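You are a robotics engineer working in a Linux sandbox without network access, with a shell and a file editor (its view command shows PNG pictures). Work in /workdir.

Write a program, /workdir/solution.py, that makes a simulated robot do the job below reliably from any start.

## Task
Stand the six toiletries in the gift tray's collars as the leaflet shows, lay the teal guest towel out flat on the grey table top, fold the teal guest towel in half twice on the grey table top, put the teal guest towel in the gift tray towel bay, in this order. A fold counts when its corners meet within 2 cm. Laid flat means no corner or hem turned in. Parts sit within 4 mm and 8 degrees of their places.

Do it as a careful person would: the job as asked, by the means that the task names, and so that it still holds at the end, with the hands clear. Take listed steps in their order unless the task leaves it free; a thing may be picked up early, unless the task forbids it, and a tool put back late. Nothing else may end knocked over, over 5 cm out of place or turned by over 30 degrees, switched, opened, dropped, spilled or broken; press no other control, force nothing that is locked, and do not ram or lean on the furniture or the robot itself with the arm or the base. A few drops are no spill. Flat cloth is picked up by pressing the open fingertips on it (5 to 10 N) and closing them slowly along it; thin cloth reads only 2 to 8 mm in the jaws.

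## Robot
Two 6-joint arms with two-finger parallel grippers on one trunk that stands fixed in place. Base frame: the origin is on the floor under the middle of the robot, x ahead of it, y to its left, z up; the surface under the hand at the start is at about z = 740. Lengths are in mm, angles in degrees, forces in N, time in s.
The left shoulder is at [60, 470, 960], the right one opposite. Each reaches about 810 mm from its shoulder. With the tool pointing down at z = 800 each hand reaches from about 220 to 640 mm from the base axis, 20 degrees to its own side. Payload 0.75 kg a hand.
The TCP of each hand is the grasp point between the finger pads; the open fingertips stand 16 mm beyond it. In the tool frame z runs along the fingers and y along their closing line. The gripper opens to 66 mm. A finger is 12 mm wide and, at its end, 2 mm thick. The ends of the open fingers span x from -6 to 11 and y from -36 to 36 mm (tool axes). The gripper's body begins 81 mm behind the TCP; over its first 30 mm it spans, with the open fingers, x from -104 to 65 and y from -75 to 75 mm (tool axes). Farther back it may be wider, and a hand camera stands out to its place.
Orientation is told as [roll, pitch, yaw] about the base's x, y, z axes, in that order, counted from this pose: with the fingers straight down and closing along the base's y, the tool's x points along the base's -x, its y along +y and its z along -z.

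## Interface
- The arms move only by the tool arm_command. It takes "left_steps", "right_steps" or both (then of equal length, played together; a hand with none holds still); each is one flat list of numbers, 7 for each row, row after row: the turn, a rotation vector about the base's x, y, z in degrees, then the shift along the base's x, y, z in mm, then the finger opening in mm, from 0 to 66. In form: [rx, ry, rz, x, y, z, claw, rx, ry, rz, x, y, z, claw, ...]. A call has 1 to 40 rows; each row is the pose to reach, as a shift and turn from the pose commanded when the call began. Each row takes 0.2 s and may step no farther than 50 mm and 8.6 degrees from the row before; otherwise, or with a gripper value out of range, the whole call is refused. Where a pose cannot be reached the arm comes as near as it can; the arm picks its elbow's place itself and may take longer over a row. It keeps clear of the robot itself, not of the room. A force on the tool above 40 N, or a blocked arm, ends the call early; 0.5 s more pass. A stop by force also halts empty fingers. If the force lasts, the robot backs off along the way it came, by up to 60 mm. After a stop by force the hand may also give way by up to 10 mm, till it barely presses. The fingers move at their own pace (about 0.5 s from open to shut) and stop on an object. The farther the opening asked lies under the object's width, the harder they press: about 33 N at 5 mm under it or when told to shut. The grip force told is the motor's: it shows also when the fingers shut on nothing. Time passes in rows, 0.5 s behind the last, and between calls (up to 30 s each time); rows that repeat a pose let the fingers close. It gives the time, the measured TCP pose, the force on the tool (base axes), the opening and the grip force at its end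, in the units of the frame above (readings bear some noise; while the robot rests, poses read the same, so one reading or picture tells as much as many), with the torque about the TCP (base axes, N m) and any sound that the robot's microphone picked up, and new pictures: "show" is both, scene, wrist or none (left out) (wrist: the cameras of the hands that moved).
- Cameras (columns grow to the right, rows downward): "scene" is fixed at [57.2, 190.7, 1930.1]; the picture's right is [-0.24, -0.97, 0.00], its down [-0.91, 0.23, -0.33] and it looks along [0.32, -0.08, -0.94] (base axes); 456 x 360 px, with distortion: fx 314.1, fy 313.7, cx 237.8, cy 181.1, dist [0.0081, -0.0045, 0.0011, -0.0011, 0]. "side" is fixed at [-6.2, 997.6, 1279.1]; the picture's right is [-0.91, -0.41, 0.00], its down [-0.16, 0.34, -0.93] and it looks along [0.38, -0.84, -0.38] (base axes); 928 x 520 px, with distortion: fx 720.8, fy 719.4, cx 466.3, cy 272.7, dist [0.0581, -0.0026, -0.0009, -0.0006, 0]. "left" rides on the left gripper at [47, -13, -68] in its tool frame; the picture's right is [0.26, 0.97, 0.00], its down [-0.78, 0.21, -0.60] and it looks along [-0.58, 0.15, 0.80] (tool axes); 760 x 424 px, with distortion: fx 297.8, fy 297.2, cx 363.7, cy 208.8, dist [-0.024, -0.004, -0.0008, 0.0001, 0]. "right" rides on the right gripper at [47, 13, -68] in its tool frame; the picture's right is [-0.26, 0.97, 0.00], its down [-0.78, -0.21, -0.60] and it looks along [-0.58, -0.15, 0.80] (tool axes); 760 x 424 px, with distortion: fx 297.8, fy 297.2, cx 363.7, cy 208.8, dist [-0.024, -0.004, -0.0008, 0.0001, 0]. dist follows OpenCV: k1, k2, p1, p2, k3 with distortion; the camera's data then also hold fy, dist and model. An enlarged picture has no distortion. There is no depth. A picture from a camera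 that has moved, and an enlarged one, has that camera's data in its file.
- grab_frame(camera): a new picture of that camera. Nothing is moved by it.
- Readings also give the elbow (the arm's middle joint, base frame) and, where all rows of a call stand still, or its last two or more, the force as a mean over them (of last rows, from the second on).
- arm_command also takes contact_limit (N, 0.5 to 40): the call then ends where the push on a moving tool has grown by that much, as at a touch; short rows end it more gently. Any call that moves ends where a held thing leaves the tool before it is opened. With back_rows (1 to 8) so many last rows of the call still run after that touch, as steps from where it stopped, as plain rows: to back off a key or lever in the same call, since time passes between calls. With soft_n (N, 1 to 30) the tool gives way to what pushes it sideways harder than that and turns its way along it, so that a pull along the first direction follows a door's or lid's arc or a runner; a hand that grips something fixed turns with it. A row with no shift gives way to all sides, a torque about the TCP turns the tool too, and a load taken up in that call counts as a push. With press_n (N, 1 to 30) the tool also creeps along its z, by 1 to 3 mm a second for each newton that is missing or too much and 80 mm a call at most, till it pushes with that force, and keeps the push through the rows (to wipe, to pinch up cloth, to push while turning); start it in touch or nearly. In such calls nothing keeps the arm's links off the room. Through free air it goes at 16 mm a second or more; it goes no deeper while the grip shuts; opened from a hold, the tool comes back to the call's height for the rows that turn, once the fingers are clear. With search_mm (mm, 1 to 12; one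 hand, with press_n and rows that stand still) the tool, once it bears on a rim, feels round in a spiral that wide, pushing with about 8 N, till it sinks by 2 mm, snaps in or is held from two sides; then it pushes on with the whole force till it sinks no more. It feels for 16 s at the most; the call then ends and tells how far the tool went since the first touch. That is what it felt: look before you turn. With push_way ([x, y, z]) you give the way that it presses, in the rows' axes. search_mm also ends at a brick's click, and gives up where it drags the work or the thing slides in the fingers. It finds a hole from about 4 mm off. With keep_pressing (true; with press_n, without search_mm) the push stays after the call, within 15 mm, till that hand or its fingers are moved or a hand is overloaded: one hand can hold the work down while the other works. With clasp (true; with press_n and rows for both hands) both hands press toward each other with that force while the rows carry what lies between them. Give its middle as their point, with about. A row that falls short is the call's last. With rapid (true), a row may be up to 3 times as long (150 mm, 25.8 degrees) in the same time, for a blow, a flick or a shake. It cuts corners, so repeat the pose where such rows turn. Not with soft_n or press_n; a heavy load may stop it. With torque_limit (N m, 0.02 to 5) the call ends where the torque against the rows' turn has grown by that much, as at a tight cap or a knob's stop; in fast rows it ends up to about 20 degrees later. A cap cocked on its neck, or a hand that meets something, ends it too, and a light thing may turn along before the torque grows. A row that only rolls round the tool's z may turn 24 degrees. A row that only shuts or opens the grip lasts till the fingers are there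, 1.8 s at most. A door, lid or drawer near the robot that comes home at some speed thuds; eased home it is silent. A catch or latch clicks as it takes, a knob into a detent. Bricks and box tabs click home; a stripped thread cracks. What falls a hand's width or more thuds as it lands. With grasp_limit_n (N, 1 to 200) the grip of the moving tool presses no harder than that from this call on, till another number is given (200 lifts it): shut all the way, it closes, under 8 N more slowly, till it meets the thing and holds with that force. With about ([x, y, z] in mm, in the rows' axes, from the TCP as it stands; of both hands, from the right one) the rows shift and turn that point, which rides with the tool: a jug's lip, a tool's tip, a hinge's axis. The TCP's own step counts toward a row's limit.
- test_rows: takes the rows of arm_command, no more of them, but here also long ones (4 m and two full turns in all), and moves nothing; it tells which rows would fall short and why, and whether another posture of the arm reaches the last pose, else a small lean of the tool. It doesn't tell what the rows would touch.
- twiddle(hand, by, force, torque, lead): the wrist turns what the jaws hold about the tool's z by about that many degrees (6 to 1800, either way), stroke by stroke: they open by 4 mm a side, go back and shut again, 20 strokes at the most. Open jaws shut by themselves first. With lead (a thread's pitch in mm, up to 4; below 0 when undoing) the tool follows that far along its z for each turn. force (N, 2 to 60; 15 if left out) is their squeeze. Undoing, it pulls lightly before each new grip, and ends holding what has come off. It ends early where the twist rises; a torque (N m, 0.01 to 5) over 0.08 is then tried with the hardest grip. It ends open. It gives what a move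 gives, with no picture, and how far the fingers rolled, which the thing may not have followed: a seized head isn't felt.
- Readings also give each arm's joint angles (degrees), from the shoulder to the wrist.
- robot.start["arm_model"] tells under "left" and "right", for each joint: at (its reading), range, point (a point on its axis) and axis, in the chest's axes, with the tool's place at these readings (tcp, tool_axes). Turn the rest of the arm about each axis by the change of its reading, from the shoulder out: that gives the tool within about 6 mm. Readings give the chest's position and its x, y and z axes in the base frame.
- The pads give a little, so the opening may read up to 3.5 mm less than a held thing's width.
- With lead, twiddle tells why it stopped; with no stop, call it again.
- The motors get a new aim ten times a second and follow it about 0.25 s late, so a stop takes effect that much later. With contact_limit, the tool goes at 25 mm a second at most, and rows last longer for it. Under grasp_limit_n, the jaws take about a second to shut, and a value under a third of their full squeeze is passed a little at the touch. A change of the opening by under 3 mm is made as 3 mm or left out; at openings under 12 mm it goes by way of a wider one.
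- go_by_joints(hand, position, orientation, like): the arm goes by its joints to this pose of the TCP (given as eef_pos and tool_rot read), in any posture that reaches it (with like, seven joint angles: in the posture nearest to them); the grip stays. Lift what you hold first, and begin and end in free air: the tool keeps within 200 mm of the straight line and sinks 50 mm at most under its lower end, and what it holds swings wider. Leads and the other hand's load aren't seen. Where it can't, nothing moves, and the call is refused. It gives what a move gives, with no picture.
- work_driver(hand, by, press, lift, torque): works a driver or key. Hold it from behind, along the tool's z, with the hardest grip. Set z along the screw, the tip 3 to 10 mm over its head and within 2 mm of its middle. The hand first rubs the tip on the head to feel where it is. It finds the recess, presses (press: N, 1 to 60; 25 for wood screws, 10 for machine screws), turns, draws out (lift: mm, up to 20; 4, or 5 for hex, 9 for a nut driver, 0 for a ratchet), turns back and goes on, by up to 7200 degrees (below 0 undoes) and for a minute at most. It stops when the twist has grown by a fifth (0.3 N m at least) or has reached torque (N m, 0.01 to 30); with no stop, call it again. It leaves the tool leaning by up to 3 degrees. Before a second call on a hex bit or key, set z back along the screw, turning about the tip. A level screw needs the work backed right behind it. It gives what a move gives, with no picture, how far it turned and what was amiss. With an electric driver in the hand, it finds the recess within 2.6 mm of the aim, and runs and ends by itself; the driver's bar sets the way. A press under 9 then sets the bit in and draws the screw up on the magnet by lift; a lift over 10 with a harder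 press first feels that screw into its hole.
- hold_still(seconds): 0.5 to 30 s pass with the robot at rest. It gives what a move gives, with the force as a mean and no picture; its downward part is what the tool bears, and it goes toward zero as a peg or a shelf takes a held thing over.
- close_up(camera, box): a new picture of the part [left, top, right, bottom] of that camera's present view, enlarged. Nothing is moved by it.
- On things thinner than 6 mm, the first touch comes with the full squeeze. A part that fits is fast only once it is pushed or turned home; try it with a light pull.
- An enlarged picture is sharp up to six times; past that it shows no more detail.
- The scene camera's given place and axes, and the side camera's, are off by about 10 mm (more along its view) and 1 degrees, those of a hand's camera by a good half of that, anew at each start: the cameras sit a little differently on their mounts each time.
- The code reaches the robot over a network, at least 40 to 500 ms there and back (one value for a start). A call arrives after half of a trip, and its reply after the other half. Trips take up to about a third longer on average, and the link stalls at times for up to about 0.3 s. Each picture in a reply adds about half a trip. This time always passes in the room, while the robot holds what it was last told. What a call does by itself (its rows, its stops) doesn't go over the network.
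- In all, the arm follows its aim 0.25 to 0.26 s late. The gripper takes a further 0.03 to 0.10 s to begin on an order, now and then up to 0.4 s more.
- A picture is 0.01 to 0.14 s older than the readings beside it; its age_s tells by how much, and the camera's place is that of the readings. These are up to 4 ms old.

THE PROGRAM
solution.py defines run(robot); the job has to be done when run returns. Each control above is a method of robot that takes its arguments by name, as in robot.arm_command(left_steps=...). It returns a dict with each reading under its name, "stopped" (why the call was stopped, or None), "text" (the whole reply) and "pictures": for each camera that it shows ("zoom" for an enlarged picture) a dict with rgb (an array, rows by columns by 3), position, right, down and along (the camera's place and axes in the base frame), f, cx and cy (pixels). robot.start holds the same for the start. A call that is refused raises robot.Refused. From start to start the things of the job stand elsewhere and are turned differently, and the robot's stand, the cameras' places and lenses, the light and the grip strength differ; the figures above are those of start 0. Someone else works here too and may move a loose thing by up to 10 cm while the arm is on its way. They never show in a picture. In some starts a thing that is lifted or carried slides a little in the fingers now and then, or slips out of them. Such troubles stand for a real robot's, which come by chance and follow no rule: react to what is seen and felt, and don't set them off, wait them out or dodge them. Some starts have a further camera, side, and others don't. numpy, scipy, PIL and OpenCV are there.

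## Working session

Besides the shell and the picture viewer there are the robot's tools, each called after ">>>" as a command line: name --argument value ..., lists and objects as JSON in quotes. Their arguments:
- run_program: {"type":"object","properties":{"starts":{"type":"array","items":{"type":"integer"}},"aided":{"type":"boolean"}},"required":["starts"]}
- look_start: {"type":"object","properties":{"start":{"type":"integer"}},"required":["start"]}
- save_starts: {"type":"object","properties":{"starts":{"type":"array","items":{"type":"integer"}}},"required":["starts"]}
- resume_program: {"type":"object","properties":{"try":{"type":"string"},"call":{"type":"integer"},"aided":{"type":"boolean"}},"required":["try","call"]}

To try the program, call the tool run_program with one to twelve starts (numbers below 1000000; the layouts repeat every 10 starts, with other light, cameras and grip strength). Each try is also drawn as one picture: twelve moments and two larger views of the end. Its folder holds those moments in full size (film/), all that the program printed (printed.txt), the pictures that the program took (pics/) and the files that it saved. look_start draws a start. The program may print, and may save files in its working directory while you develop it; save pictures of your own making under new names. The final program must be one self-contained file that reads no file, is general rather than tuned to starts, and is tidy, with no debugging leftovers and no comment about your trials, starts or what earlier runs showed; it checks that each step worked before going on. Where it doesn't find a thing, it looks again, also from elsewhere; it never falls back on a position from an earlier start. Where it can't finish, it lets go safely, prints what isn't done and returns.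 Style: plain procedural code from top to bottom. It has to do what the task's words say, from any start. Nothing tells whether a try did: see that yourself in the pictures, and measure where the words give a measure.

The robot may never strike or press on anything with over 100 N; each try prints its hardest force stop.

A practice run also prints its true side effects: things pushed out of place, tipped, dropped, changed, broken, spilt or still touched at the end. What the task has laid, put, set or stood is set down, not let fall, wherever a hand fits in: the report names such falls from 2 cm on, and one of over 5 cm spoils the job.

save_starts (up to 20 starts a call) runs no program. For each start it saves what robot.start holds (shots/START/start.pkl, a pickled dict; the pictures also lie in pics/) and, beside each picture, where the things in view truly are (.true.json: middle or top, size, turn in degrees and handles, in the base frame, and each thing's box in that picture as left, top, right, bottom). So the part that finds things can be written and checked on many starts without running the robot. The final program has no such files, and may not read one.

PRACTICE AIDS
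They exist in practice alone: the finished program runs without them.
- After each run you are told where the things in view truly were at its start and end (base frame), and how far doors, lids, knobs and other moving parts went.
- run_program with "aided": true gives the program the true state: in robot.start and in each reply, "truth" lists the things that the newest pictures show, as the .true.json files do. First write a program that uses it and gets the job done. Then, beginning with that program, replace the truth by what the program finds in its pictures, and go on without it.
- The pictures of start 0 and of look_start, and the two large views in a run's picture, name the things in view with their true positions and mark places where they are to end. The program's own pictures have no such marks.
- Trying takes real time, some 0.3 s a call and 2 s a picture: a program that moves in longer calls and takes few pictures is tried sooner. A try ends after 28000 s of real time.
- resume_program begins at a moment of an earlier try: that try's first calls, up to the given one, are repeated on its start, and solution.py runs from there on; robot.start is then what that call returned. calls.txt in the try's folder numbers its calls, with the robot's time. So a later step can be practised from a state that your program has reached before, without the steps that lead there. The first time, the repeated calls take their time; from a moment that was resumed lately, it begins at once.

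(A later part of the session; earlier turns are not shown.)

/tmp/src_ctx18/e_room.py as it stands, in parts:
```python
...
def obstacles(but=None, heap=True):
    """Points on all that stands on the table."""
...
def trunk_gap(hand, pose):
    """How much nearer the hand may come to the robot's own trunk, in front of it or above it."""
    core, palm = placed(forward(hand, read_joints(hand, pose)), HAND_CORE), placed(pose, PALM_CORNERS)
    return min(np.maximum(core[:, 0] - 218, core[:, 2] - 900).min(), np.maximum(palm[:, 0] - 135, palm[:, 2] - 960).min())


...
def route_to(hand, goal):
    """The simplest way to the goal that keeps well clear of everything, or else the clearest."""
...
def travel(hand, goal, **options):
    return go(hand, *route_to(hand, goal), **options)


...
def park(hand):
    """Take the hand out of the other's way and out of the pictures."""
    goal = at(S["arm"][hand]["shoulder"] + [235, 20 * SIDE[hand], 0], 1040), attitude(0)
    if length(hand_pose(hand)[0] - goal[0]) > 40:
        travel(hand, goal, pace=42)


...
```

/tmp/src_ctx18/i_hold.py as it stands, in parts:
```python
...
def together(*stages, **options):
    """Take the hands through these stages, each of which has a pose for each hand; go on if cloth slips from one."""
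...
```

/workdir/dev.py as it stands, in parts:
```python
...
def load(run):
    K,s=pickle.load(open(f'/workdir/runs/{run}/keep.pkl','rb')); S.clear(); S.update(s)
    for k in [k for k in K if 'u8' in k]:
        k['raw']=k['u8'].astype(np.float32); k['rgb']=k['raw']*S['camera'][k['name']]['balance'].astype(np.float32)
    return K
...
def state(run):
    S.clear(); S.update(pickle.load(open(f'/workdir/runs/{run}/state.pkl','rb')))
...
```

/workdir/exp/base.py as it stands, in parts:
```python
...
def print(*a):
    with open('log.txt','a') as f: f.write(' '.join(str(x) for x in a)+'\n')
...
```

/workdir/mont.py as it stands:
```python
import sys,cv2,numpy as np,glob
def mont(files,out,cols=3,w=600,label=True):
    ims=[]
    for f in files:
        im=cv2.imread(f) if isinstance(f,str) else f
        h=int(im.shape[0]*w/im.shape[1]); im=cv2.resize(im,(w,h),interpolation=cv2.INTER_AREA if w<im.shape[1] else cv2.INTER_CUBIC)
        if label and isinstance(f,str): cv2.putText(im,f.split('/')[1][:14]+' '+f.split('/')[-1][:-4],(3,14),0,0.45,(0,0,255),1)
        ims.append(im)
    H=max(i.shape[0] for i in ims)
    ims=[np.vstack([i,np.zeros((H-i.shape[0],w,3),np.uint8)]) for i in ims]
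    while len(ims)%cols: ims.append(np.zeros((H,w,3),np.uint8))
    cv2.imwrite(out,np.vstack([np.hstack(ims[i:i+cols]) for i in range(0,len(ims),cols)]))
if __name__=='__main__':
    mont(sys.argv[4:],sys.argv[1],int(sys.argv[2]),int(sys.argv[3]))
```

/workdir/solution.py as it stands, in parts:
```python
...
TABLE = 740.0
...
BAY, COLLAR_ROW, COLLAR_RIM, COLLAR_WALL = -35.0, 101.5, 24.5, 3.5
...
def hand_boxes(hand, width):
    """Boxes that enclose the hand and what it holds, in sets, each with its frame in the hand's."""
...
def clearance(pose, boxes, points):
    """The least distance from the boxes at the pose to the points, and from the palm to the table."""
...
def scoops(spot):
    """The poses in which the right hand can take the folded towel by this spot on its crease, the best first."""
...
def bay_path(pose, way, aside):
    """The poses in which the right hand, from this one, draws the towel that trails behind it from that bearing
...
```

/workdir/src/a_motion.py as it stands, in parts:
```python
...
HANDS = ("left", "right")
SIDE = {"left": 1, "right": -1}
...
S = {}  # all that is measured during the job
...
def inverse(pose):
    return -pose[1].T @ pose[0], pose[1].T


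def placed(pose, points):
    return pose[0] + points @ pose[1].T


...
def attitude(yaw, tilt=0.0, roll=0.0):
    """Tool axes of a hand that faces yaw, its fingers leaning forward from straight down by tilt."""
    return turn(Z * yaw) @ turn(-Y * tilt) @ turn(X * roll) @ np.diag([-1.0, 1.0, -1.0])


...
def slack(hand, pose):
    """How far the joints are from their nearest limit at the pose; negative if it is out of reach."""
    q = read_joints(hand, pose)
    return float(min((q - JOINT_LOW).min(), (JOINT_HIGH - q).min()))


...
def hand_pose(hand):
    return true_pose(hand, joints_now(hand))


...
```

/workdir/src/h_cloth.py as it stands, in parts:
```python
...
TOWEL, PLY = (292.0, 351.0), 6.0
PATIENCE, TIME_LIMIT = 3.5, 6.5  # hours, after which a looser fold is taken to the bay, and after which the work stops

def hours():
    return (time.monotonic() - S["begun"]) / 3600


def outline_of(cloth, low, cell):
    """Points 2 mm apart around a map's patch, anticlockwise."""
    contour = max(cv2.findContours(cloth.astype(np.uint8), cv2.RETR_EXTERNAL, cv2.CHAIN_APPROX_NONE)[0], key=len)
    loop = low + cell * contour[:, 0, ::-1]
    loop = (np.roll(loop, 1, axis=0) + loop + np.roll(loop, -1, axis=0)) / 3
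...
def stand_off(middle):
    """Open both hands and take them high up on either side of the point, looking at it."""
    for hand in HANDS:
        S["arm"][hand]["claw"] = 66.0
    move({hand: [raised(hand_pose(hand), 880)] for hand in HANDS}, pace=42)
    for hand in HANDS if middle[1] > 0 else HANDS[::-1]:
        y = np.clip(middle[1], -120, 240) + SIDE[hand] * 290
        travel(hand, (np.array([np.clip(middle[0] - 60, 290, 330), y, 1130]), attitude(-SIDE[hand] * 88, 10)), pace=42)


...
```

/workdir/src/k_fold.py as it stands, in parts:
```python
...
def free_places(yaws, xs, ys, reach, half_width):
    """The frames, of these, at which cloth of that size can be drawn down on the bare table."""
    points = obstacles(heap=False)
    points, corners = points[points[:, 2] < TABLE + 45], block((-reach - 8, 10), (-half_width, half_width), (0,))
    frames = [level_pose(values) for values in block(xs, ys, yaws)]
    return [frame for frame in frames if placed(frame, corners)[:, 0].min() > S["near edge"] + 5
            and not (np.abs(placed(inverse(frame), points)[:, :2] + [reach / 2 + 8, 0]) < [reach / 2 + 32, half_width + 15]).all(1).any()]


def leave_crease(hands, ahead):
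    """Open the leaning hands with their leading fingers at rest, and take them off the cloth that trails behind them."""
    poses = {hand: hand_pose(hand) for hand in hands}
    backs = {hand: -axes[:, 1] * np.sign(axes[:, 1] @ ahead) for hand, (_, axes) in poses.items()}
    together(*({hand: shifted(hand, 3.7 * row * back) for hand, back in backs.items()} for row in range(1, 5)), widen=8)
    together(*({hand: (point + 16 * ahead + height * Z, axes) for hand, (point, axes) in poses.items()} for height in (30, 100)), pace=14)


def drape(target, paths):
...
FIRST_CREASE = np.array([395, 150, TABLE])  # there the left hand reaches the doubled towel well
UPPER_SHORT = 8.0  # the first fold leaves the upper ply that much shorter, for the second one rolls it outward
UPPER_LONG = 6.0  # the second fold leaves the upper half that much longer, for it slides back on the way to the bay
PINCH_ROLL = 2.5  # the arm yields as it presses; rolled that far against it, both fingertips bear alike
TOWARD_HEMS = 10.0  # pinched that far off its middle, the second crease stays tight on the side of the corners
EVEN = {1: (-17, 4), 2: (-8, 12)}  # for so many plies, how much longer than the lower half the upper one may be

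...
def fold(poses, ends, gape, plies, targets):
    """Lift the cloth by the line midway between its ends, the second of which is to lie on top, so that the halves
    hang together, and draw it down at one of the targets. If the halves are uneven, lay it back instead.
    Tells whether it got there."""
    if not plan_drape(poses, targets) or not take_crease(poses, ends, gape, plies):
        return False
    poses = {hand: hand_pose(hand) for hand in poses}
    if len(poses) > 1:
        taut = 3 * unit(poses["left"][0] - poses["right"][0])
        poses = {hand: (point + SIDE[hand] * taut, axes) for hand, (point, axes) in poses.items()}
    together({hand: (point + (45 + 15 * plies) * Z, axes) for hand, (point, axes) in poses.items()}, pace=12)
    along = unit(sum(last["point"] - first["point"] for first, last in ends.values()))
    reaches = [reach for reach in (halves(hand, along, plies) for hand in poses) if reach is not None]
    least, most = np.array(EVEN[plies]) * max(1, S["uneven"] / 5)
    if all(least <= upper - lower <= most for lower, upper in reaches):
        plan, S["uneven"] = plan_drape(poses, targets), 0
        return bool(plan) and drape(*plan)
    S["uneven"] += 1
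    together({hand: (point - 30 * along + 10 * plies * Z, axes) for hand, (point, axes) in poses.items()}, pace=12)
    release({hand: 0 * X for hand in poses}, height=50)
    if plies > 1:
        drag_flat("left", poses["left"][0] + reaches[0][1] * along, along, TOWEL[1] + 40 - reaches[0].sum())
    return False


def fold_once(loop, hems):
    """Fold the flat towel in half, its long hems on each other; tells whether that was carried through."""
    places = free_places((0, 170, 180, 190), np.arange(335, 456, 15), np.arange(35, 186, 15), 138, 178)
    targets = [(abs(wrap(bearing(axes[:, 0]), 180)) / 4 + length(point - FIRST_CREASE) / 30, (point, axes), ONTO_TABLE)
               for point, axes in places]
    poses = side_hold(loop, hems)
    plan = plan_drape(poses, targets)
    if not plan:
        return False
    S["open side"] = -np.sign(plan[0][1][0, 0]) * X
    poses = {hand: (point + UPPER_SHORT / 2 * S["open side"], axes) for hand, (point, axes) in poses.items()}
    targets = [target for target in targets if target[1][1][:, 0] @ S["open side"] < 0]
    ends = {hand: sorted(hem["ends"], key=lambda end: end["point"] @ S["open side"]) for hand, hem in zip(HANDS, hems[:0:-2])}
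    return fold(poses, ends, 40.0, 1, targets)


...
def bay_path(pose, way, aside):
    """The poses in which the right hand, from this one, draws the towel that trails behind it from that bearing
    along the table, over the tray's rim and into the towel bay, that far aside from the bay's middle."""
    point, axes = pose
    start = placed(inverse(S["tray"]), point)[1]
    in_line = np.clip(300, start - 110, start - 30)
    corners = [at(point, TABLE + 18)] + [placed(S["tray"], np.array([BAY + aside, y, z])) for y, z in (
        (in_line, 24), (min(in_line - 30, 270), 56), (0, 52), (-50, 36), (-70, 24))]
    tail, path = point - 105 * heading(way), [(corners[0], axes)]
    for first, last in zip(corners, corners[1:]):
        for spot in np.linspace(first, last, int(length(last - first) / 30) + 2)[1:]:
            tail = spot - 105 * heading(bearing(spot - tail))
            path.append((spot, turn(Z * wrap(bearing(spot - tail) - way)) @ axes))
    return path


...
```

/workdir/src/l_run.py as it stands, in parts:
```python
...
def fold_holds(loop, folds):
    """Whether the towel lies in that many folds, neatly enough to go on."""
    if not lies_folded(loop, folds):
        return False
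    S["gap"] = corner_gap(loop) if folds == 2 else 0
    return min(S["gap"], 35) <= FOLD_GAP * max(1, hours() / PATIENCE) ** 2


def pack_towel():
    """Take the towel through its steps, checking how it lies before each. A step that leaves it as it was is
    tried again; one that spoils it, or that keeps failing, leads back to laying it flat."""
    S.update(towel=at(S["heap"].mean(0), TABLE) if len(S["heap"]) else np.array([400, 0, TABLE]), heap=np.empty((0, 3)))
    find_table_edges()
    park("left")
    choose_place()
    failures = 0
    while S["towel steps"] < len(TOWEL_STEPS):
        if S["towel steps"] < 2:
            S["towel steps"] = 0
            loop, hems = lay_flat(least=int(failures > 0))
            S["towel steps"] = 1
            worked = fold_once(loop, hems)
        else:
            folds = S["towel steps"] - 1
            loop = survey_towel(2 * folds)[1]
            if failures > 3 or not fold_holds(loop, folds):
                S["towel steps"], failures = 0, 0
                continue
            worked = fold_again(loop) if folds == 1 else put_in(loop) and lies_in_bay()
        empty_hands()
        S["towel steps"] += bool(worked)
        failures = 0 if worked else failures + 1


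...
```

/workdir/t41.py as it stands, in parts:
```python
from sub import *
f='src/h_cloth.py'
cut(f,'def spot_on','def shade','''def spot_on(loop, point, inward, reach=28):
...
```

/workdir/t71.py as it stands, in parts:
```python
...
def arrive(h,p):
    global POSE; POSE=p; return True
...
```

```bash
cd /workdir; grep -n -i "scoop\|put_in\|tray" runs/079_start66/log.txt | tail -20 | cut -c1-220; awk -F'[ .:]' '{print}' runs/079_start66/calls.txt | sed -n 1080,1100p | cut -c1-250
```

```text
1:#1 grab_frame scene look<look_<look_<find_tray<learn_the_rig
41:tray [ 465.5 -313.7  740. ] [ 463. -310.  755.  -90.    0.]
344:EDGES 274.9722154470956 694.0 tray [ 463.  -314.3  741.3] [ 461. -310.  755.  -90.    0.]
1518:#1160 t=2162 real=4729 move<travel<regain_tray r n=11 [ 353.8 -336.3 1068.4] F=[8.6 4.5 4.4] o=66.0 g=0.0    
1519:#1161 grab_frame right look<look_<look_<regain_tray<put_in
1529:#1169 grab_frame scene tc<pict<<lambda><w<scoop
1531:#1170 t=2175 real=4753 move<scoop<w r n=9 [419.5  65.2 750.8] F=[ 2.2 -1.1  8.2] o=24.8 g=0.6 {'press_n': 8, 'push_way': [0, 0, -1]}   
1532:#1171 grab_frame scene tc<pict<<lambda><w<scoop
1536:   GATHER scoop 8 True [('r', 8.8)]
1538:RESscooped spread 25.2 ABCD [[6, -12, 3], [-8, 9, 3], [-4, 10, 8], [4, -7, 16]] [462.0, 223.0] [('r', [423.0, 79.0, 750.0], 8.8)]
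1539:RESULT scoop True 1174 4770
1540:#1175 t=2188 real=4805 move<together<together_<put_in r n=39 [ 431.8 -357.   775.2] F=[-7.9  8.1 26. ] o=10.5 g=33.2    
1541:#1176 grab_frame scene tc<pict<leaving<w<put_in
1545:RESULT put_in True 1178 4825
1546:#1179 t=2195 real=4827 move<travel<regain_tray r n=9 [ 355.9 -334.1 1068.4] F=[-0.6 -0.5 -5.7] o=32.3 g=0.2    
1547:#1180 grab_frame right look<look_<look_<regain_tray<lies_in_bay
1080 1999.8 s arm_command
1081 2000.0 s grab_frame
1082 2000.3 s grab_frame
1083 2004.3 s arm_command
1084 2009.0 s arm_command
1085 2009.1 s grab_frame
1086 2010.6 s arm_command
1087 2014.3 s arm_command
1088 2018.3 s arm_command
1089 2018.5 s grab_frame
1090 2018.8 s grab_frame
1091 2022.9 s arm_command
1092 2027.5 s arm_command
1093 2027.7 s grab_frame
1094 2029.1 s arm_command
1095 2033.0 s arm_command
1096 2036.9 s arm_command
1097 2037.1 s grab_frame
1098 2037.4 s grab_frame
1099 2041.5 s arm_command
1100 2045.9 s arm_command
```

```bash
cd /workdir; sed -n 1519,1556p runs/079_start66/log.txt | cut -c1-240; ls runs/079_start66/pics | tail -12; for s in 54 58 59; do grep -n "together_<put_in" runs/079_start$s/log.txt | cut -c1-200; done
```

```text
#1161 grab_frame right look<look_<look_<regain_tray<put_in
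#1162 t=2166 real=4733 move<travel<arrive r n=12 [386.6  37.9 802.4] F=[ -9.6 -14.1   1.5] o=66.0 g=0.1    
#1163 grab_frame right look<look_<look_<sight_vertex<sight_vertex_
   sight right [407.3  33.6 740. ] -> [408.6  33.1 740. ] true [470. 201. 743.]
#1164 t=2168 real=4735 move<together<together_<come_down r n=2 [411.8  44.8 784.6] F=[-12.4 -15.6   1.4] o=61.9 g=0.0    
#1165 t=2169 real=4736 move<settle<come_down<w r n=1 [408.6  46.3 780.1] F=[12.3 17.2 -3.2] o=61.9 g=0.0    
#1166 t=2170 real=4738 move<together<together_<come_down r n=5 [409.3  46.1 756.6] F=[2.3 2.4 3.2] o=61.9 g=0.1    
#1167 t=2172 real=4741 press<come_down<w<touch_cloth r n=5 [408.7  45.5 750.7] F=[ -8.7 -11.1  13.7] o=62.6 g=1.2 {'press_n': 8, 'push_way': [0, 0, -1]}   
#1168 grab_frame right look<look_<look_<sight_vertex<sight_vertex_
   sight right [408.6  33.1 740. ] -> [413.3  33.3 740. ] true [470. 201. 743.]
#1169 grab_frame scene tc<pict<<lambda><w<scoop
RESdown spread 25.9 ABCD [[5, -13, 3], [-7, 10, 3], [-3, 10, 8], [4, -7, 16]] [465.0, 214.0] [('r', [409.0, 46.0, 751.0], 62.6)]
#1170 t=2175 real=4753 move<scoop<w r n=9 [419.5  65.2 750.8] F=[ 2.2 -1.1  8.2] o=24.8 g=0.6 {'press_n': 8, 'push_way': [0, 0, -1]}   
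#1171 grab_frame scene tc<pict<<lambda><w<scoop
RESrolled spread 26.4 ABCD [[6, -13, 3], [-7, 10, 3], [-4, 10, 8], [5, -7, 16]] [464.0, 218.0] [('r', [420.0, 65.0, 751.0], 24.8)]
#1172 t=2178 real=4764 press<gather<w<w r n=10 [422.6  79.1 749.6] F=[-6.7 -9.5 12.5] o=8.8 g=32.8 {'press_n': 8, 'push_way': [0, 0, -1]}   
#1173 t=2179 real=4768 set_claws<gather<w<w r n=2 [422.6  79.3 749.7] F=[-6.5 -9.5 12.2] o=8.8 g=33.0    
   GATHER scoop 8 True [('r', 8.8)]
#1174 grab_frame scene tc<pict<gathered<w<w
RESscooped spread 25.2 ABCD [[6, -12, 3], [-8, 9, 3], [-4, 10, 8], [4, -7, 16]] [462.0, 223.0] [('r', [423.0, 79.0, 750.0], 8.8)]
RESULT scoop True 1174 4770
#1175 t=2188 real=4805 move<together<together_<put_in r n=39 [ 431.8 -357.   775.2] F=[-7.9  8.1 26. ] o=10.5 g=33.2    
#1176 grab_frame scene tc<pict<leaving<w<put_in
RESlaid spread 27.5 ABCD [[6, -8, 3], [-6, 12, 7], [-3, 10, 11], [3, -14, 19]] [501.0, -262.0] [('r', [432.0, -357.0, 775.0], 10.5)]
#1177 t=2190 real=4815 move<together<together_<leave_crease r n=4 [ 425.5 -371.8  765.1] F=[ 8.5 -4.5 -6. ] o=32.3 g=0.0    
#1178 t=2192 real=4825 move<together<together_<leave_crease r n=8 [ 433.1 -370.3  874.4] F=[-2.   1.7 -6.3] o=32.3 g=0.0    
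RESULT put_in True 1178 4825
#1179 t=2195 real=4827 move<travel<regain_tray r n=9 [ 355.9 -334.1 1068.4] F=[-0.6 -0.5 -5.7] o=32.3 g=0.2    
#1180 grab_frame right look<look_<look_<regain_tray<lies_in_bay
#1181 grab_frame right look<look_<look_<lies_in_bay<w
RESULT lies_in_bay False 1181 4831
RES3 spread 28.2 ABCD [[6, -9, 3], [-7, 12, 7], [-3, 10, 11], [4, -14, 17]] [500.0, -256.0] []
BAY False [[51.0, 207.0, 13.0], [47.0, 210.0, 9.0], [54.0, 186.0, 5.0], [51.0, 182.0, 19.0]] [-41.1 150.4  24.1] [ 506.8 -458.9  739.9] [ 507. -455.  755.  -73.    0.]
MARK  1181
LATE
END 1181 4831
981_right.json
981_right.png
986_left.json
986_left.png
988_left.json
988_left.png
990_left.json
990_left.png
992_left.json
992_left.png
996_left.json
996_left.png
1281:#1008 t=1950 real=4291 move<together<together_<put_in r n=40 [ 317.6 -422.3  783.2] F=[-5.5  4.8  3.7] o=9.9 g=18.3    
1282:#1009 t=1952 real=4299 move<together<together_<put_in r n=5 [ 317.6 -477.9  760.9] F=[-5.1  5.   5.5] o=10.0 g=18.6    
1214:#934 t=1600 real=3393 move<together<together_<put_in r n=40 [ 331.1 -419.1  785.6] F=[-3.7  2.9  3.3] o=8.4 g=32.4    
1215:#935 t=1603 real=3404 move<together<together_<put_in r n=9 [ 331.8 -523.9  759.3] F=[-3.   5.8  8.2] o=8.7 g=32.8    
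1077:#838 t=1601 real=3399 move<together<together_<put_in r n=40 [ 378.8 -415.8  784.4] F=[-6.5  2.6  3.2] o=8.4 g=28.8    
1078:#839 t=1604 real=3408 move<together<together_<put_in r n=9 [ 377.8 -520.7  758.7] F=[-6.5  5.7  8.2] o=8.4 g=29.0    
```

```bash
cd /workdir; cp -r src /tmp/src_ctx19; python3 - <<'E'
import re
def sub(path, a, b):
    s=open(path).read(); assert s.count(a)==1,(path,a,s.count(a)); open(path,'w').write(s.replace(a,b))
h,k,l='src/h_cloth.py','src/k_fold.py','src/l_run.py'
sub(h,'''    return (time.monotonic() - S["begun"]) / 3600
''','''    return (time.monotonic() - S["begun"]) / 3600


def leeway():
    """The factor by which the limits on a fold widen when the time runs short."""
    return max(1, hours() / PATIENCE) ** 2
''')
sub(h,'''        y = np.clip(middle[1], -120, 240) + SIDE[hand] * 290
        travel(hand, (np.array([np.clip(middle[0] - 60, 290, 330), y, 1130]), attitude(-SIDE[hand] * 88, 10)), pace=42)
''','''        x, ys = np.clip(middle[0] - 60, 290, 330), np.linspace(np.clip(middle[1], -120, 240), 0, 5) + SIDE[hand] * 290
        if not any(arrive(hand, (np.array([x, y, 1130]), attitude(-SIDE[hand] * 88, 10))) for y in ys):
            park(hand)
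''')
sub(k,'''    return [frame for frame in frames if placed(frame, corners)[:, 0].min() > S["near edge"] + 5
            and not (np.abs(placed(inverse(frame), points)[:, :2] + [reach / 2 + 8, 0]) < [reach / 2 + 32, half_width + 15]).all(1).any()]
''','''    room = reach / 2 + 32, half_width + 15
    return [frame for frame in frames if placed(frame, corners)[:, 0].min() > S["near edge"] + 5
            and not (np.abs(placed(inverse(frame), points)[:, :2] + [reach / 2 + 8, 0]) < room).all(1).any()]
''')
sub(k,'''    together(*({hand: (point + 16 * ahead + height * Z, axes) for hand, (point, axes) in poses.items()} for height in (30, 100)), pace=14)
''','''    together(*({hand: (point + 16 * ahead + height * Z, axes) for hand, (point, axes) in poses.items()}
               for height in (30, 100)), pace=14)
''')
sub(k,'UPPER_SHORT = 8.0  # the first fold leaves the upper ply that much shorter, for the second one rolls it outward',
 'UPPER_SHORT = dict(left=6.0, right=1.0)  # the first fold leaves the upper ply shorter, for the second one rolls it outward')
sub(k,'UPPER_SHORT / 2 * S["open side"]','UPPER_SHORT[hand] / 2 * S["open side"]')
sub(k,'UPPER_LONG = 6.0','UPPER_LONG = 3.0')
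sub(k,'PINCH_ROLL = 2.5','PINCH_ROLL = 1.2')
sub(k,'EVEN = {1: (-17, 4), 2: (-8, 12)}','EVEN = {1: (-16, 7), 2: (-8, 12)}')
sub(k,'np.array(EVEN[plies]) * max(1, S["uneven"] / 5)','np.array(EVEN[plies]) * max(leeway(), S["uneven"] / 5)')
sub(k,'(in_line, 24), (min(in_line - 30, 270), 56), (0, 52), (-50, 36), (-70, 24))]','(in_line, 24), (min(in_line - 30, 270), 60), (150, 68), (80, 66), (0, 52), (-50, 36), (-70, 24))]')
sub(l,'FOLD_GAP * max(1, hours() / PATIENCE) ** 2','FOLD_GAP * leeway()')
sub(l,'''            if failures > 3 or not fold_holds(loop, folds):
                S["towel steps"], failures = 0, 0
''','''            if failures > 3 or S["uneven"] > 1 or not fold_holds(loop, folds):
                S["towel steps"], S["uneven"], failures = 0, 0, 0
''')
E
python3 mk.py; python3 chk.py; cat dev.py | head -60; cat mk.py
```

```text
2594 lines
dups []
unused []
unused local arrive {None}
unused local stand_clear {None}
long []
import pickle,types,sys,glob,time
exec(''.join(open(f).read() for f in sorted(glob.glob('/workdir/src/[a-y]_*.py'))))
np.set_printoptions(suppress=True,linewidth=200,precision=2)
def tr(r,name):
    for t in r.get('truth') or []:
        if t['name']==name: return t
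def boot(start):
    rb=types.SimpleNamespace(start=start); set_up_arms(rb); set_up_cameras(rb); return rb
def draw(view,sets,k=1):
    im=np.clip(view['rgb'],0,255).astype(np.uint8)[...,::-1].copy()
    if k!=1: im=cv2.resize(im,None,fx=k,fy=k,interpolation=cv2.INTER_CUBIC)
    for P,c in sets:
        if len(P)==0: continue
        for u in (project(view,P)+.5)*k-.5:
            if np.abs(u).max()<5000: cv2.circle(im,(int(u[0]*16),int(u[1]*16)),12,c,-1,cv2.LINE_AA,4)
    return im
from mont import mont
NAMES={'bath foam':'small bath foam bottle','soap':'rose soap carton','shower gel':'small shower gel bottle','bath oil':'bath oil vial','lip balm':'lip balm stick','body butter':'body butter jar','towel':'teal guest towel','tray':'gift tray','leaflet':'gift set leaflet'}
def load(run):
    K,s=pickle.load(open(f'/workdir/runs/{run}/keep.pkl','rb')); S.clear(); S.update(s)
    for k in [k for k in K if 'u8' in k]:
        k['raw']=k['u8'].astype(np.float32); k['rgb']=k['raw']*S['camera'][k['name']]['balance'].astype(np.float32)
    return K
import json
def state(run):
    S.clear(); S.update(pickle.load(open(f'/workdir/runs/{run}/state.pkl','rb')))
def pic(run,f,name=None,op=None):
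    p=json.load(open(f'/workdir/runs/{run}/pics/{f}.json')); p['rgb']=cv2.imread(f'/workdir/runs/{run}/pics/{f}.png')[...,::-1].copy()
    v=view_of(name or f.split('_')[1],p)
    if op is not None: v['opening']=op
    return v
import sys,glob
src=''.join(open(f).read() for f in sorted(glob.glob('/workdir/src/[a-z]_*.py')))
if len(sys.argv)>1: src+=open('/workdir/exp/dev_tail.py').read()+''.join(open(f).read() for f in sys.argv[1:] if f!='-')
compile(src,'solution.py','exec'); open('/workdir/solution.py','w').write(src); print(len(src.splitlines()),'lines')
```

```bash
cd /workdir; cat > t90.py <<'E'
exec(open('dev.py').read())
for run in ('079_start51','079_start63'):
    state(run); print(run, S['towel'], [hand_pose(h)[0] for h in HANDS])
    m=S['towel']
    for y in np.linspace(np.clip(m[1],-120,240),0,5)-290:
        g=(np.array([np.clip(m[0]-60,290,330),y,1130]),attitude(88,10))
        try: r=route_to('right',g); print(y,'ok',len(r),slack('right',g),trunk_gap('right',g))
        except GiveUp as e: print(y,e,slack('right',g),trunk_gap('right',g))
for run in ('079_start66','079_start54','079_start58'):
    state(run); pts=obstacles(heap=False); print(run,S['tray'][0])
E
python3 t90.py; cat exp/f3.py | head -80; ls runs/062_start11 | head -30
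```

```text
079_start51 [479.74 262.27 740.  ] [array([ 294.38,  488.24, 1041.13]), array([ 289.41, -492.94, 1043.94])]
-50.0 the right hand has no clear way -9.61687676075617 225.67979565647966
-110.0 ok 1 20.060105878063283 225.67979565647966
-170.0 ok 1 23.79824956302477 225.67979565647966
-230.0 ok 1 24.865860158983637 225.67979565647966
-290.0 ok 1 24.299853716255086 225.67979565647966
079_start63 [485.73 274.27 740.  ] [array([ 292.71,  489.46, 1041.06]), array([ 291.45, -492.76, 1046.13])]
-50.0 the right hand has no clear way -9.804747570200632 225.67979565647966
-110.0 ok 1 20.29232574875087 225.67979565647966
-170.0 ok 1 24.04165223863957 225.67979565647966
-230.0 ok 1 25.11515783860088 225.67979565647966
-290.0 ok 1 24.55256806805731 225.67979565647966
079_start66 [ 506.84 -458.89  739.86]
079_start54 [ 370.57 -416.96  740.69]
079_start58 [ 364.27 -462.88  741.13]
import re
LIMIT=4300; PATIENCE=1.0
class Late(Exception): pass
def elapsed(): return time.time()-S['robot'].t0
def CC(): return tc(False)[S['order']]
def spread():
    C=tc(False)[:,:2]; return round(float(np.linalg.norm(C[:,None]-C,axis=2).max()),1)
def plies(tag):
    C=CC(); o=S.get('ABCD',[0,1,2,3]); log('RES'+tag,'spread',spread(),'ABCD',(C[o]-at(C.mean(0),TABLE)).round().astype(int).tolist(),C.mean(0)[:2].round().tolist(),[(h[0],hand_pose(h)[0].round().tolist(),opening(h)) for h in HANDS if hand_pose(h)[0][2]<TABLE+230])
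def wrapf(name,after=None,before=None):
    G=globals(); f=G[name]
    def w(*a,**k):
        if before: before(*a,**k)
        r=f(*a,**k)
        if after: after(r,*a,**k)
        return r
    G[name]=w
def caller(n=0):
    f=sys._getframe(1)
    while f.f_code.co_name in('w','together_','gathered'): f=f.f_back
    return f.f_code.co_name
PICS=[False]
def pict(tag,hand):
    if PICS[0]:
        p=hand_pose(hand)[0]; tc(); c=true("towel")["centre"]; side(tag,((c[0]-110,c[0]+110),(c[1]-120,c[1]+120),(TABLE,p[2]+20)))
    else: tc()
def spy_all():
    spy_cloth()
    def late(*a,**k):
        if elapsed()>LIMIT+450*(S['towel steps']>0): raise Late()
    wrapf('survey_towel',before=late); wrapf('pick',before=late)
    def rig(r):
        log('tray',S['tray'][0],tpose('tray'))
        for h in HANDS: log(h,S['arm'][h]['offsets'],S['camera'][h]['error'])
    wrapf('learn_the_rig',rig); wrapf('read_leaflet',lambda r:log('COLLAR',S['collar'],S['robot'].n))
    wrapf('pack',before=lambda n:(log('=====',n),mark()))
    wrapf('check_collars',lambda r,names:log('CHECK',names,[n in S['packed'] for n in names]))
    wrapf('find_table_edges',lambda r:log('EDGES',S['near edge'],S['left edge'],'tray',S['tray'][0],tpose('tray')))
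    def flat(r,**k):
        C=tc(False); order=S['order']=[np.linalg.norm(C-h['ends'][0]['point'],axis=1).argmin() for h in r[1]]
        log('RES0',S['robot'].n,round(elapsed()),true('towel').get('lies_open'),C[order].round().astype(int).tolist()); dump()
    wrapf('lay_flat',flat,lambda **k:log('===== flatten',k))
    for n in ('fold_once','fold_again','put_in','lies_in_bay','take_crease','scoop'): wrapf(n,lambda r,*a,n=n:log('RESULT',n,r,S['robot'].n,round(elapsed())))
    def folded(r,loop,folds):
        ex=np.sort(cv2.minAreaRect(loop[:,:2].astype(np.float32))[1])-[146,351/folds]; C=CC()[:,:2]; KEEP[-1].update(tag='F%d'%folds,order=S['order'])
        log('FOLDED',folds,r,ex,round(area_of(loop)*2*folds,2),round(area_of(loop)*np.prod(TOWEL)/np.prod([q['length'] for q in box_sides(loop)[:2]]),2),round(bearing(box_sides(loop)[0]['inward'])))
        if folds==1:
            z=CC()[:,2]; S['ABCD']=[2,1,0,3] if z[2]+z[3]>z[0]+z[1] else [1,2,3,0]
            log('RES1 far-near',C[3]-C[0],C[2]-C[1],'z',CC()[:,2].round())
        else: plies('2')
        dump()
    wrapf('lies_folded',folded)
    wrapf('drape',before=lambda t,paths:log('   plan',t[0],bearing(t[1][:,0]),[[round(np.degrees(np.arcsin(abs(q[1][2,1])))) for q in p[5:]] for p in paths.values()]))
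    def gathered(r,s,p):
        who=caller(2); log('   GATHER',who,p,r,[(h[0],opening(h)) for h in s])
        if who=='take_crease':
            C=CC(); log('   pinch-mid',[(h[0],(hand_pose(h)[0]-(C[S['ABCD'][::3]].mean(0) if len(s)==1 else C[[0,3] if h=='left' else [1,2]].mean(0)))[:2]) for h in s])
        if who=='scoop': pict('scooped','right'); plies('scooped')
    wrapf('gather',gathered); wrapf('come_down',before=lambda g,*a:S.update(aim=dict(g)))
    wrapf('touch_cloth',lambda r,g,sp,gape,n:n==4 and (pict('down','right'),plies('down')))
    wrapf('gather',before=lambda s,p:p==8 and S.get('towel steps')==3 and (pict('rolled','right'),plies('rolled')))
    def leaving(hands,ahead):
        if len(hands)==1: pict('laid',list(hands)[0]); plies('laid')
    wrapf('leave_crease',before=leaving)
    def bay(r):
        plies('3'); tt=true('tray'); log('BAY',r,placed(inverse(S['tray']),CC()).round().tolist(),placed(inverse(S['tray']),np.array(true('towel')['centre'])),S['tray'][0],tpose('tray')); mark()
    wrapf('lies_in_bay',bay)
    G=globals(); tg=together
    def together_(*st,**k):
        if caller(2)=='drape' and len(st[0])==1 and len(st)>5:
            tc(); plies('hang')
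            if PICS[0]==2:
                for a,b in ((0,2),(2,4),(4,6)): tg(*st[a:b],**k); pict('s%d'%b,'left'); plies('s%d'%b)
                st=st[6:]
        tg(*st,**k)
    G['together']=together_
    hv=halves; lk=look; last={}
    def look_(*a): last['v']=lk(*a); return last['v']
    G['look']=look_
    def halves_(hand,along,n):
calls.txt
film
film.png
keep.pkl
log.txt
pics
printed.txt
solution.py
state.pkl
state_464.pkl
state_518.pkl
```

```bash
cd /workdir; sed -n 80,140p exp/f3.py | cut -c1-260; ls -t exp | head -8; grep -n "def resume\|def restore\|def mark\|def dump" -A8 exp/dev_tail.py | cut -c1-200; ls -dt runs/* | head -20
```

```text
    def halves_(hand,along,n):
        r=hv(hand,along,n); C=CC(); p=hand_pose(hand)[0]; keep('halves%d'%n,last['v'],C=C,along=along,hand=hand,open=S['open side'])
        if n==1: d=np.sort((C[[0,3] if hand=='left' else [1,2]]-p)@along); t=(round(d[1]+d[0]),d.round().tolist())
        else: d=(C[S['ABCD']]-p)@along; t=(round(d[3]+d[0]),round(d[2]+d[1]),(C[S['ABCD']]-at(p,TABLE)).round().astype(int).tolist())
        log('RESH',n,hand,r,None if r is None else r[1]-r[0],'true',t,round(p[2]-TABLE),opening(hand)); return r
    G['halves']=halves_
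    wrapf('drag_flat',lambda r,*a:(tc(),plies('dragged')),lambda *a:(tc(),plies('released')))
    def gapped(r,loop):
        C=CC()[S['ABCD']]; keep('corner %.0f/%.0f'%(r,spread()),last['v'],C=C,loop2=loop,open=S['open side']); log('RESG gap',round(r,1),'true',spread(),round(elapsed())); dump()
    wrapf('corner_gap',gapped)
real_run=run
def run(robot):
    robot=Proxy(robot); spy_all()
    try: real_run(robot)
    except Late: log('LATE')
    except Exception: log(traceback.format_exc()); print('failed')
    log('END',robot.n,round(elapsed())); dump(); save_state('state.pkl')
f3.py
u3.py
u2.py
f2.py
u1.py
ab.py
f1.py
prm.py
31:def dump():
32-    pickle.dump((KEEP,{k:v for k,v in S.items() if k not in('robot','reply')}),open('keep.pkl','wb'))
33-def save_state(name):
34-    pickle.dump(dict({k:v for k,v in S.items() if k not in('robot','reply')},reply={k:v for k,v in S['reply'].items() if k!='pictures'}),open(name,'wb'))
35-def tpose(name):
36-    t=true(name); return np.r_[t['centre'],t['yaw'],t['tilt']] if t else None
37-def spy():
38-    G=globals(); fi,ft=fit_item,fit_tray
39-    def fit_item_(view,name,guess,doubt,spread,hidden=False):
--
71:def resume(robot):
72-    r=robot.start
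73-    for f in sorted(glob.glob('/workdir/runs/*/state*.pkl'),reverse=True):
74-        try: s=pickle.load(open(f,'rb'))
75-        except Exception: continue
76-        p=s.get('reply',{})
77-        if abs(p.get('time',-9)-r['time'])<1.2 and all(length(np.array(p[h+'_eef_pos'])-r.get(h+'_eef_pos',p[h+'_eef_pos']))<3 for h in HANDS):
78-            S.update(s); S.update(robot=robot,reply=r if 'left_eef_pos' in r else p); robot.n=s.get('calls',0) or int(open(f.rsplit('/',1)[0]+'/calls.txt').read().splitlines()[-1].split()[0]); log(
79-    raise RuntimeError('no state')
80:def mark(tag=''):
81-    S['calls']=S['robot'].n; save_state(f'state_{S["calls"]}.pkl'); log('MARK',tag,S['calls'])
82-def tc(fresh=True):
83-    if fresh: S['robot'].grab_frame(camera='scene')
84-    t=true('towel'); return np.array(t['own_corners'],float)
85-def snap(tag,cam='scene'):
86-    v=look(cam,block((170,640),(-260,330),(TABLE,)) if cam=='scene' else None); keep(tag,v); t=true('towel')
87-    log('SNAP',tag,np.array(t['own_corners']).round().astype(int).tolist(),'open',t.get('lies_open'),'top',t.get('top_z')); return v
88-def side(tag,box=((180,560),(-80,330),(TABLE,TABLE+140))):
runs/079_start66
runs/079_start51
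runs/079_start50
runs/079_start55
runs/079_start52
runs/079_start60
runs/079_start56
runs/079_start54
runs/079_start67
runs/079_start59
runs/079_start58
runs/079_start63
runs/078_start11
runs/077_start11
runs/076_start44
runs/076_start40
runs/076_start41
runs/076_start42
runs/076_start49
runs/076_start53
```

```bash
cd /workdir; cat exp/u3.py | cut -c1-260; sed -n 1,30p exp/dev_tail.py | cut -c1-220; tail -5 runs/078_start11/log.txt | cut -c1-200; ls -la --time-style=full-iso runs/078_start11/log.txt runs/077_start11/log.txt; head -3 runs/078_start11/log.txt | cut -c1-200
```

```text
TRIALS=[dict(dip=0),dict(dip=4),dict(dip=2),dict(dip=8)]
class Done(Exception): pass
def run(robot):
    n=int(open('/workdir/counter').read()); 
    try: open('/workdir/counter','w').write(str(n+1))
    except Exception: pass
    P=TRIALS[n%len(TRIALS)]
    robot=Proxy(robot); resume(robot); spy_all(); PICS[0]=False; robot.t0-=1700; log('RESP',n,P)
    S.update({'towel steps':2,'near edge':228.,'left edge':748.,'open side':X,'uneven':0})
    G=globals(); cd=come_down; C0=[]
    def state_(tag):
        C=tc()[S['order']][S['ABCD']]; C0.append(C); p,a=hand_pose('left'); y=a[:,1]*np.sign(a[1,1])
        log('RESX',tag,'moved ABCD y',(C-C0[0])[:,1].round(1),'x',(C-C0[0])[:,0].round(1),'hand',p,'roll(+left up)',round(np.degrees(np.arcsin(y[2])),2),'F',S['reply'].get('left_ft_force'),'T',S['reply'].get('left_ft_torque'),opening('left'))
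    def come_down_(goals,gape,plies,push):
        goals={h:(p+P.get('aim',0)*Y,turn(X*P['dip'])@a) for h,(p,a) in goals.items()}
        state_('above'); cd(goals,gape,plies,P.get('push',push)); state_('down')
    G['come_down']=come_down_
    wrapf('gather',lambda r,*a:state_('gathered'))
    def hv(r,*a):
        state_('lifted')
        if not P.get('full'): raise Done()
    wrapf('halves',hv)
    try:
        views=[look(h) for h in HANDS]; loop=outline_of(towel_map(views,TABLE+PLY,2.0),MAP_LOW,2.0); KEEP.append({})
        lies_folded(loop,1)
        fold_again(loop)
        loop=survey_towel(4)[1]; lies_folded(loop,2)
    except Done: pass
    except Exception: log(traceback.format_exc()); print('failed')
    finally: log('END',robot.n); dump(); save_state('state.pkl')


# ======== development only
import pickle, time, traceback, sys
np.set_printoptions(suppress=True, linewidth=200, precision=1)
TRUE = {}
NAMES={'bath foam':'small bath foam bottle','soap':'rose soap carton','shower gel':'small shower gel bottle','bath oil':'bath oil vial','lip balm':'lip balm stick','body butter':'body butter jar','towel':'teal guest towe
def log(*a):
    with open('log.txt','a') as f: f.write(' '.join(str(x) for x in a)+'\n')
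def true(name): return TRUE.get(NAMES.get(name,name))
class Proxy:
    def __init__(s,robot):
        s.r=robot; s.start=robot.start; s.Refused=robot.Refused; s.n=0; s.t0=time.time(); s.note(robot.start)
    def note(s,r):
        for t in r.get('truth') or []: TRUE[t['name']]=t
    def __getattr__(s,k):
        def call(**a):
            r=getattr(s.r,k)(**a); s.n+=1; s.note(r)
            f=sys._getframe(1); chain_=[]
            while f and len(chain_)<5 and f.f_code.co_name!='run': chain_.append(f.f_code.co_name); f=f.f_back
            who='<'.join(c for c in chain_ if c not in('command','go','<dictcomp>','<listcomp>'))
            if k=='arm_command':
                S['reply']=r
                log(f"#{s.n} t={r['time']:.0f} real={time.time()-s.t0:.0f} {who}",*[f"{h[0]} n={len(a[h+'_steps'])//7} {hand_pose(h)[0]} F={force(h)} o={opening(h)} g={r[h+'_grip_force']}" for h in HANDS if h+'_steps' in
            else: log(f"#{s.n} {k} {a.get('camera','')} {who}")
            return r
        return call
KEEP=[]
def keep(tag,view,**more):
    KEEP.append(dict({k:v for k,v in view.items() if k not in('rgb','raw')},tag=tag,u8=np.clip(view['raw'],0,255).astype(np.uint8),truth=dict(TRUE),n=S['robot'].n,**more))
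#482 grab_frame left look<look_<look_<halves<halves_
RESH 2 left [140. 140.] 0.0 true (-1, -8, [[69, -136, 10], [71, -141, 3], [74, 130, 3], [75, 132, 9]]) 53 8.7
#483 grab_frame scene tc<state_<hv<w<<genexpr>
RESX lifted moved ABCD y [ 41.  39. -49. -48.] x [5. 6. 6. 6.] hand [477.9 136.7 793.5] roll(+left up) 4.92 F [-0.3, -1.0, -7.1] T [-0.06, -0.14, 0.11] 8.7
END 483
-rw-r--r-- 1 agent agent 2838 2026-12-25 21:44:22.424317081 +0000 runs/077_start11/log.txt
-rw-r--r-- 1 agent agent 2842 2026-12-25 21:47:31.232833847 +0000 runs/078_start11/log.txt
resumed /workdir/runs/062_start11/state_464.pkl
RESP 1 {'dip': 4}
#465 grab_frame left look<look_<look_
```

```bash
cd /workdir; sed -i 's/^PATIENCE, TIME_LIMIT = 3.5, 6.5/PATIENCE, TIME_LIMIT = 0.85, 1.5/' src/h_cloth.py; python3 mk.py; grep -n "^PATIENCE" solution.py; python3 - <<'E'
import symtable,builtins,sys
src=open('/workdir/solution.py').read()
top=symtable.symtable(src,'s','exec')
defined={s.get_name() for s in top.get_symbols() if s.is_assigned() or s.is_imported() or s.is_namespace()}|set(dir(builtins))
def walk(t):
    for s in t.get_symbols():
        if s.is_global() and s.is_referenced() and s.get_name() not in defined: print('undefined',t.get_name(),s.get_name())
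    for c in t.get_children(): walk(c)
walk(top)
import re
used=set(re.findall(r'S\["([a-z ]+)"\]',src)); print(sorted(used))
print(re.findall(r'truth|open\(|log\(',src))
E
python3 - <<'E'
exec(open('/workdir/dev.py').read())
for run in ('079_start66','079_start54','079_start58','079_start59'):
    f=sorted(glob.glob(f'/workdir/runs/{run}/state_*.pkl'),key=lambda f:int(f.split('_')[-1][:-4]))[-2]
    S.clear(); S.update(pickle.load(open(f,'rb'))); pts=obstacles(heap=False)
    x=placed(S['tray'],BAY*X)[0]
    spot=dict(point=np.array([x,35,TABLE]),inward=Y)
    for c,pose in scoops(spot)[:3]:
        P=bay_path(pose,-90,10)
        print(run,round(c,1),len(P),round(min(slack('right',h) for h in P[1:]),1),round(min(clearance(h,hand_boxes(None,12),pts) for h in P[1:]),1))
E
```

```text
2594 lines
1637:PATIENCE, TIME_LIMIT = 0.85, 1.5  # hours, after which a looser fold is taken to the bay, and after which the work stops
['arm', 'begun', 'camera', 'collar', 'dice', 'face', 'failed poses', 'gap', 'heap', 'held', 'item', 'laid', 'leaflet', 'left edge', 'misses', 'near edge', 'open side', 'packed', 'place', 'reply', 'robot', 'ruled out', 'towel', 'towel steps', 'tray', 'uneven']
['log(', 'log(', 'log(', 'log(']
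079_start54 0.1 23 13.2 11.3
079_start54 1.0 23 17.5 0.0
079_start58 0.0 25 12.6 12.8
079_start58 0.9 25 18.4 0.0
079_start59 0.1 25 17.0 12.5
079_start59 1.2 25 13.6 0.0
```

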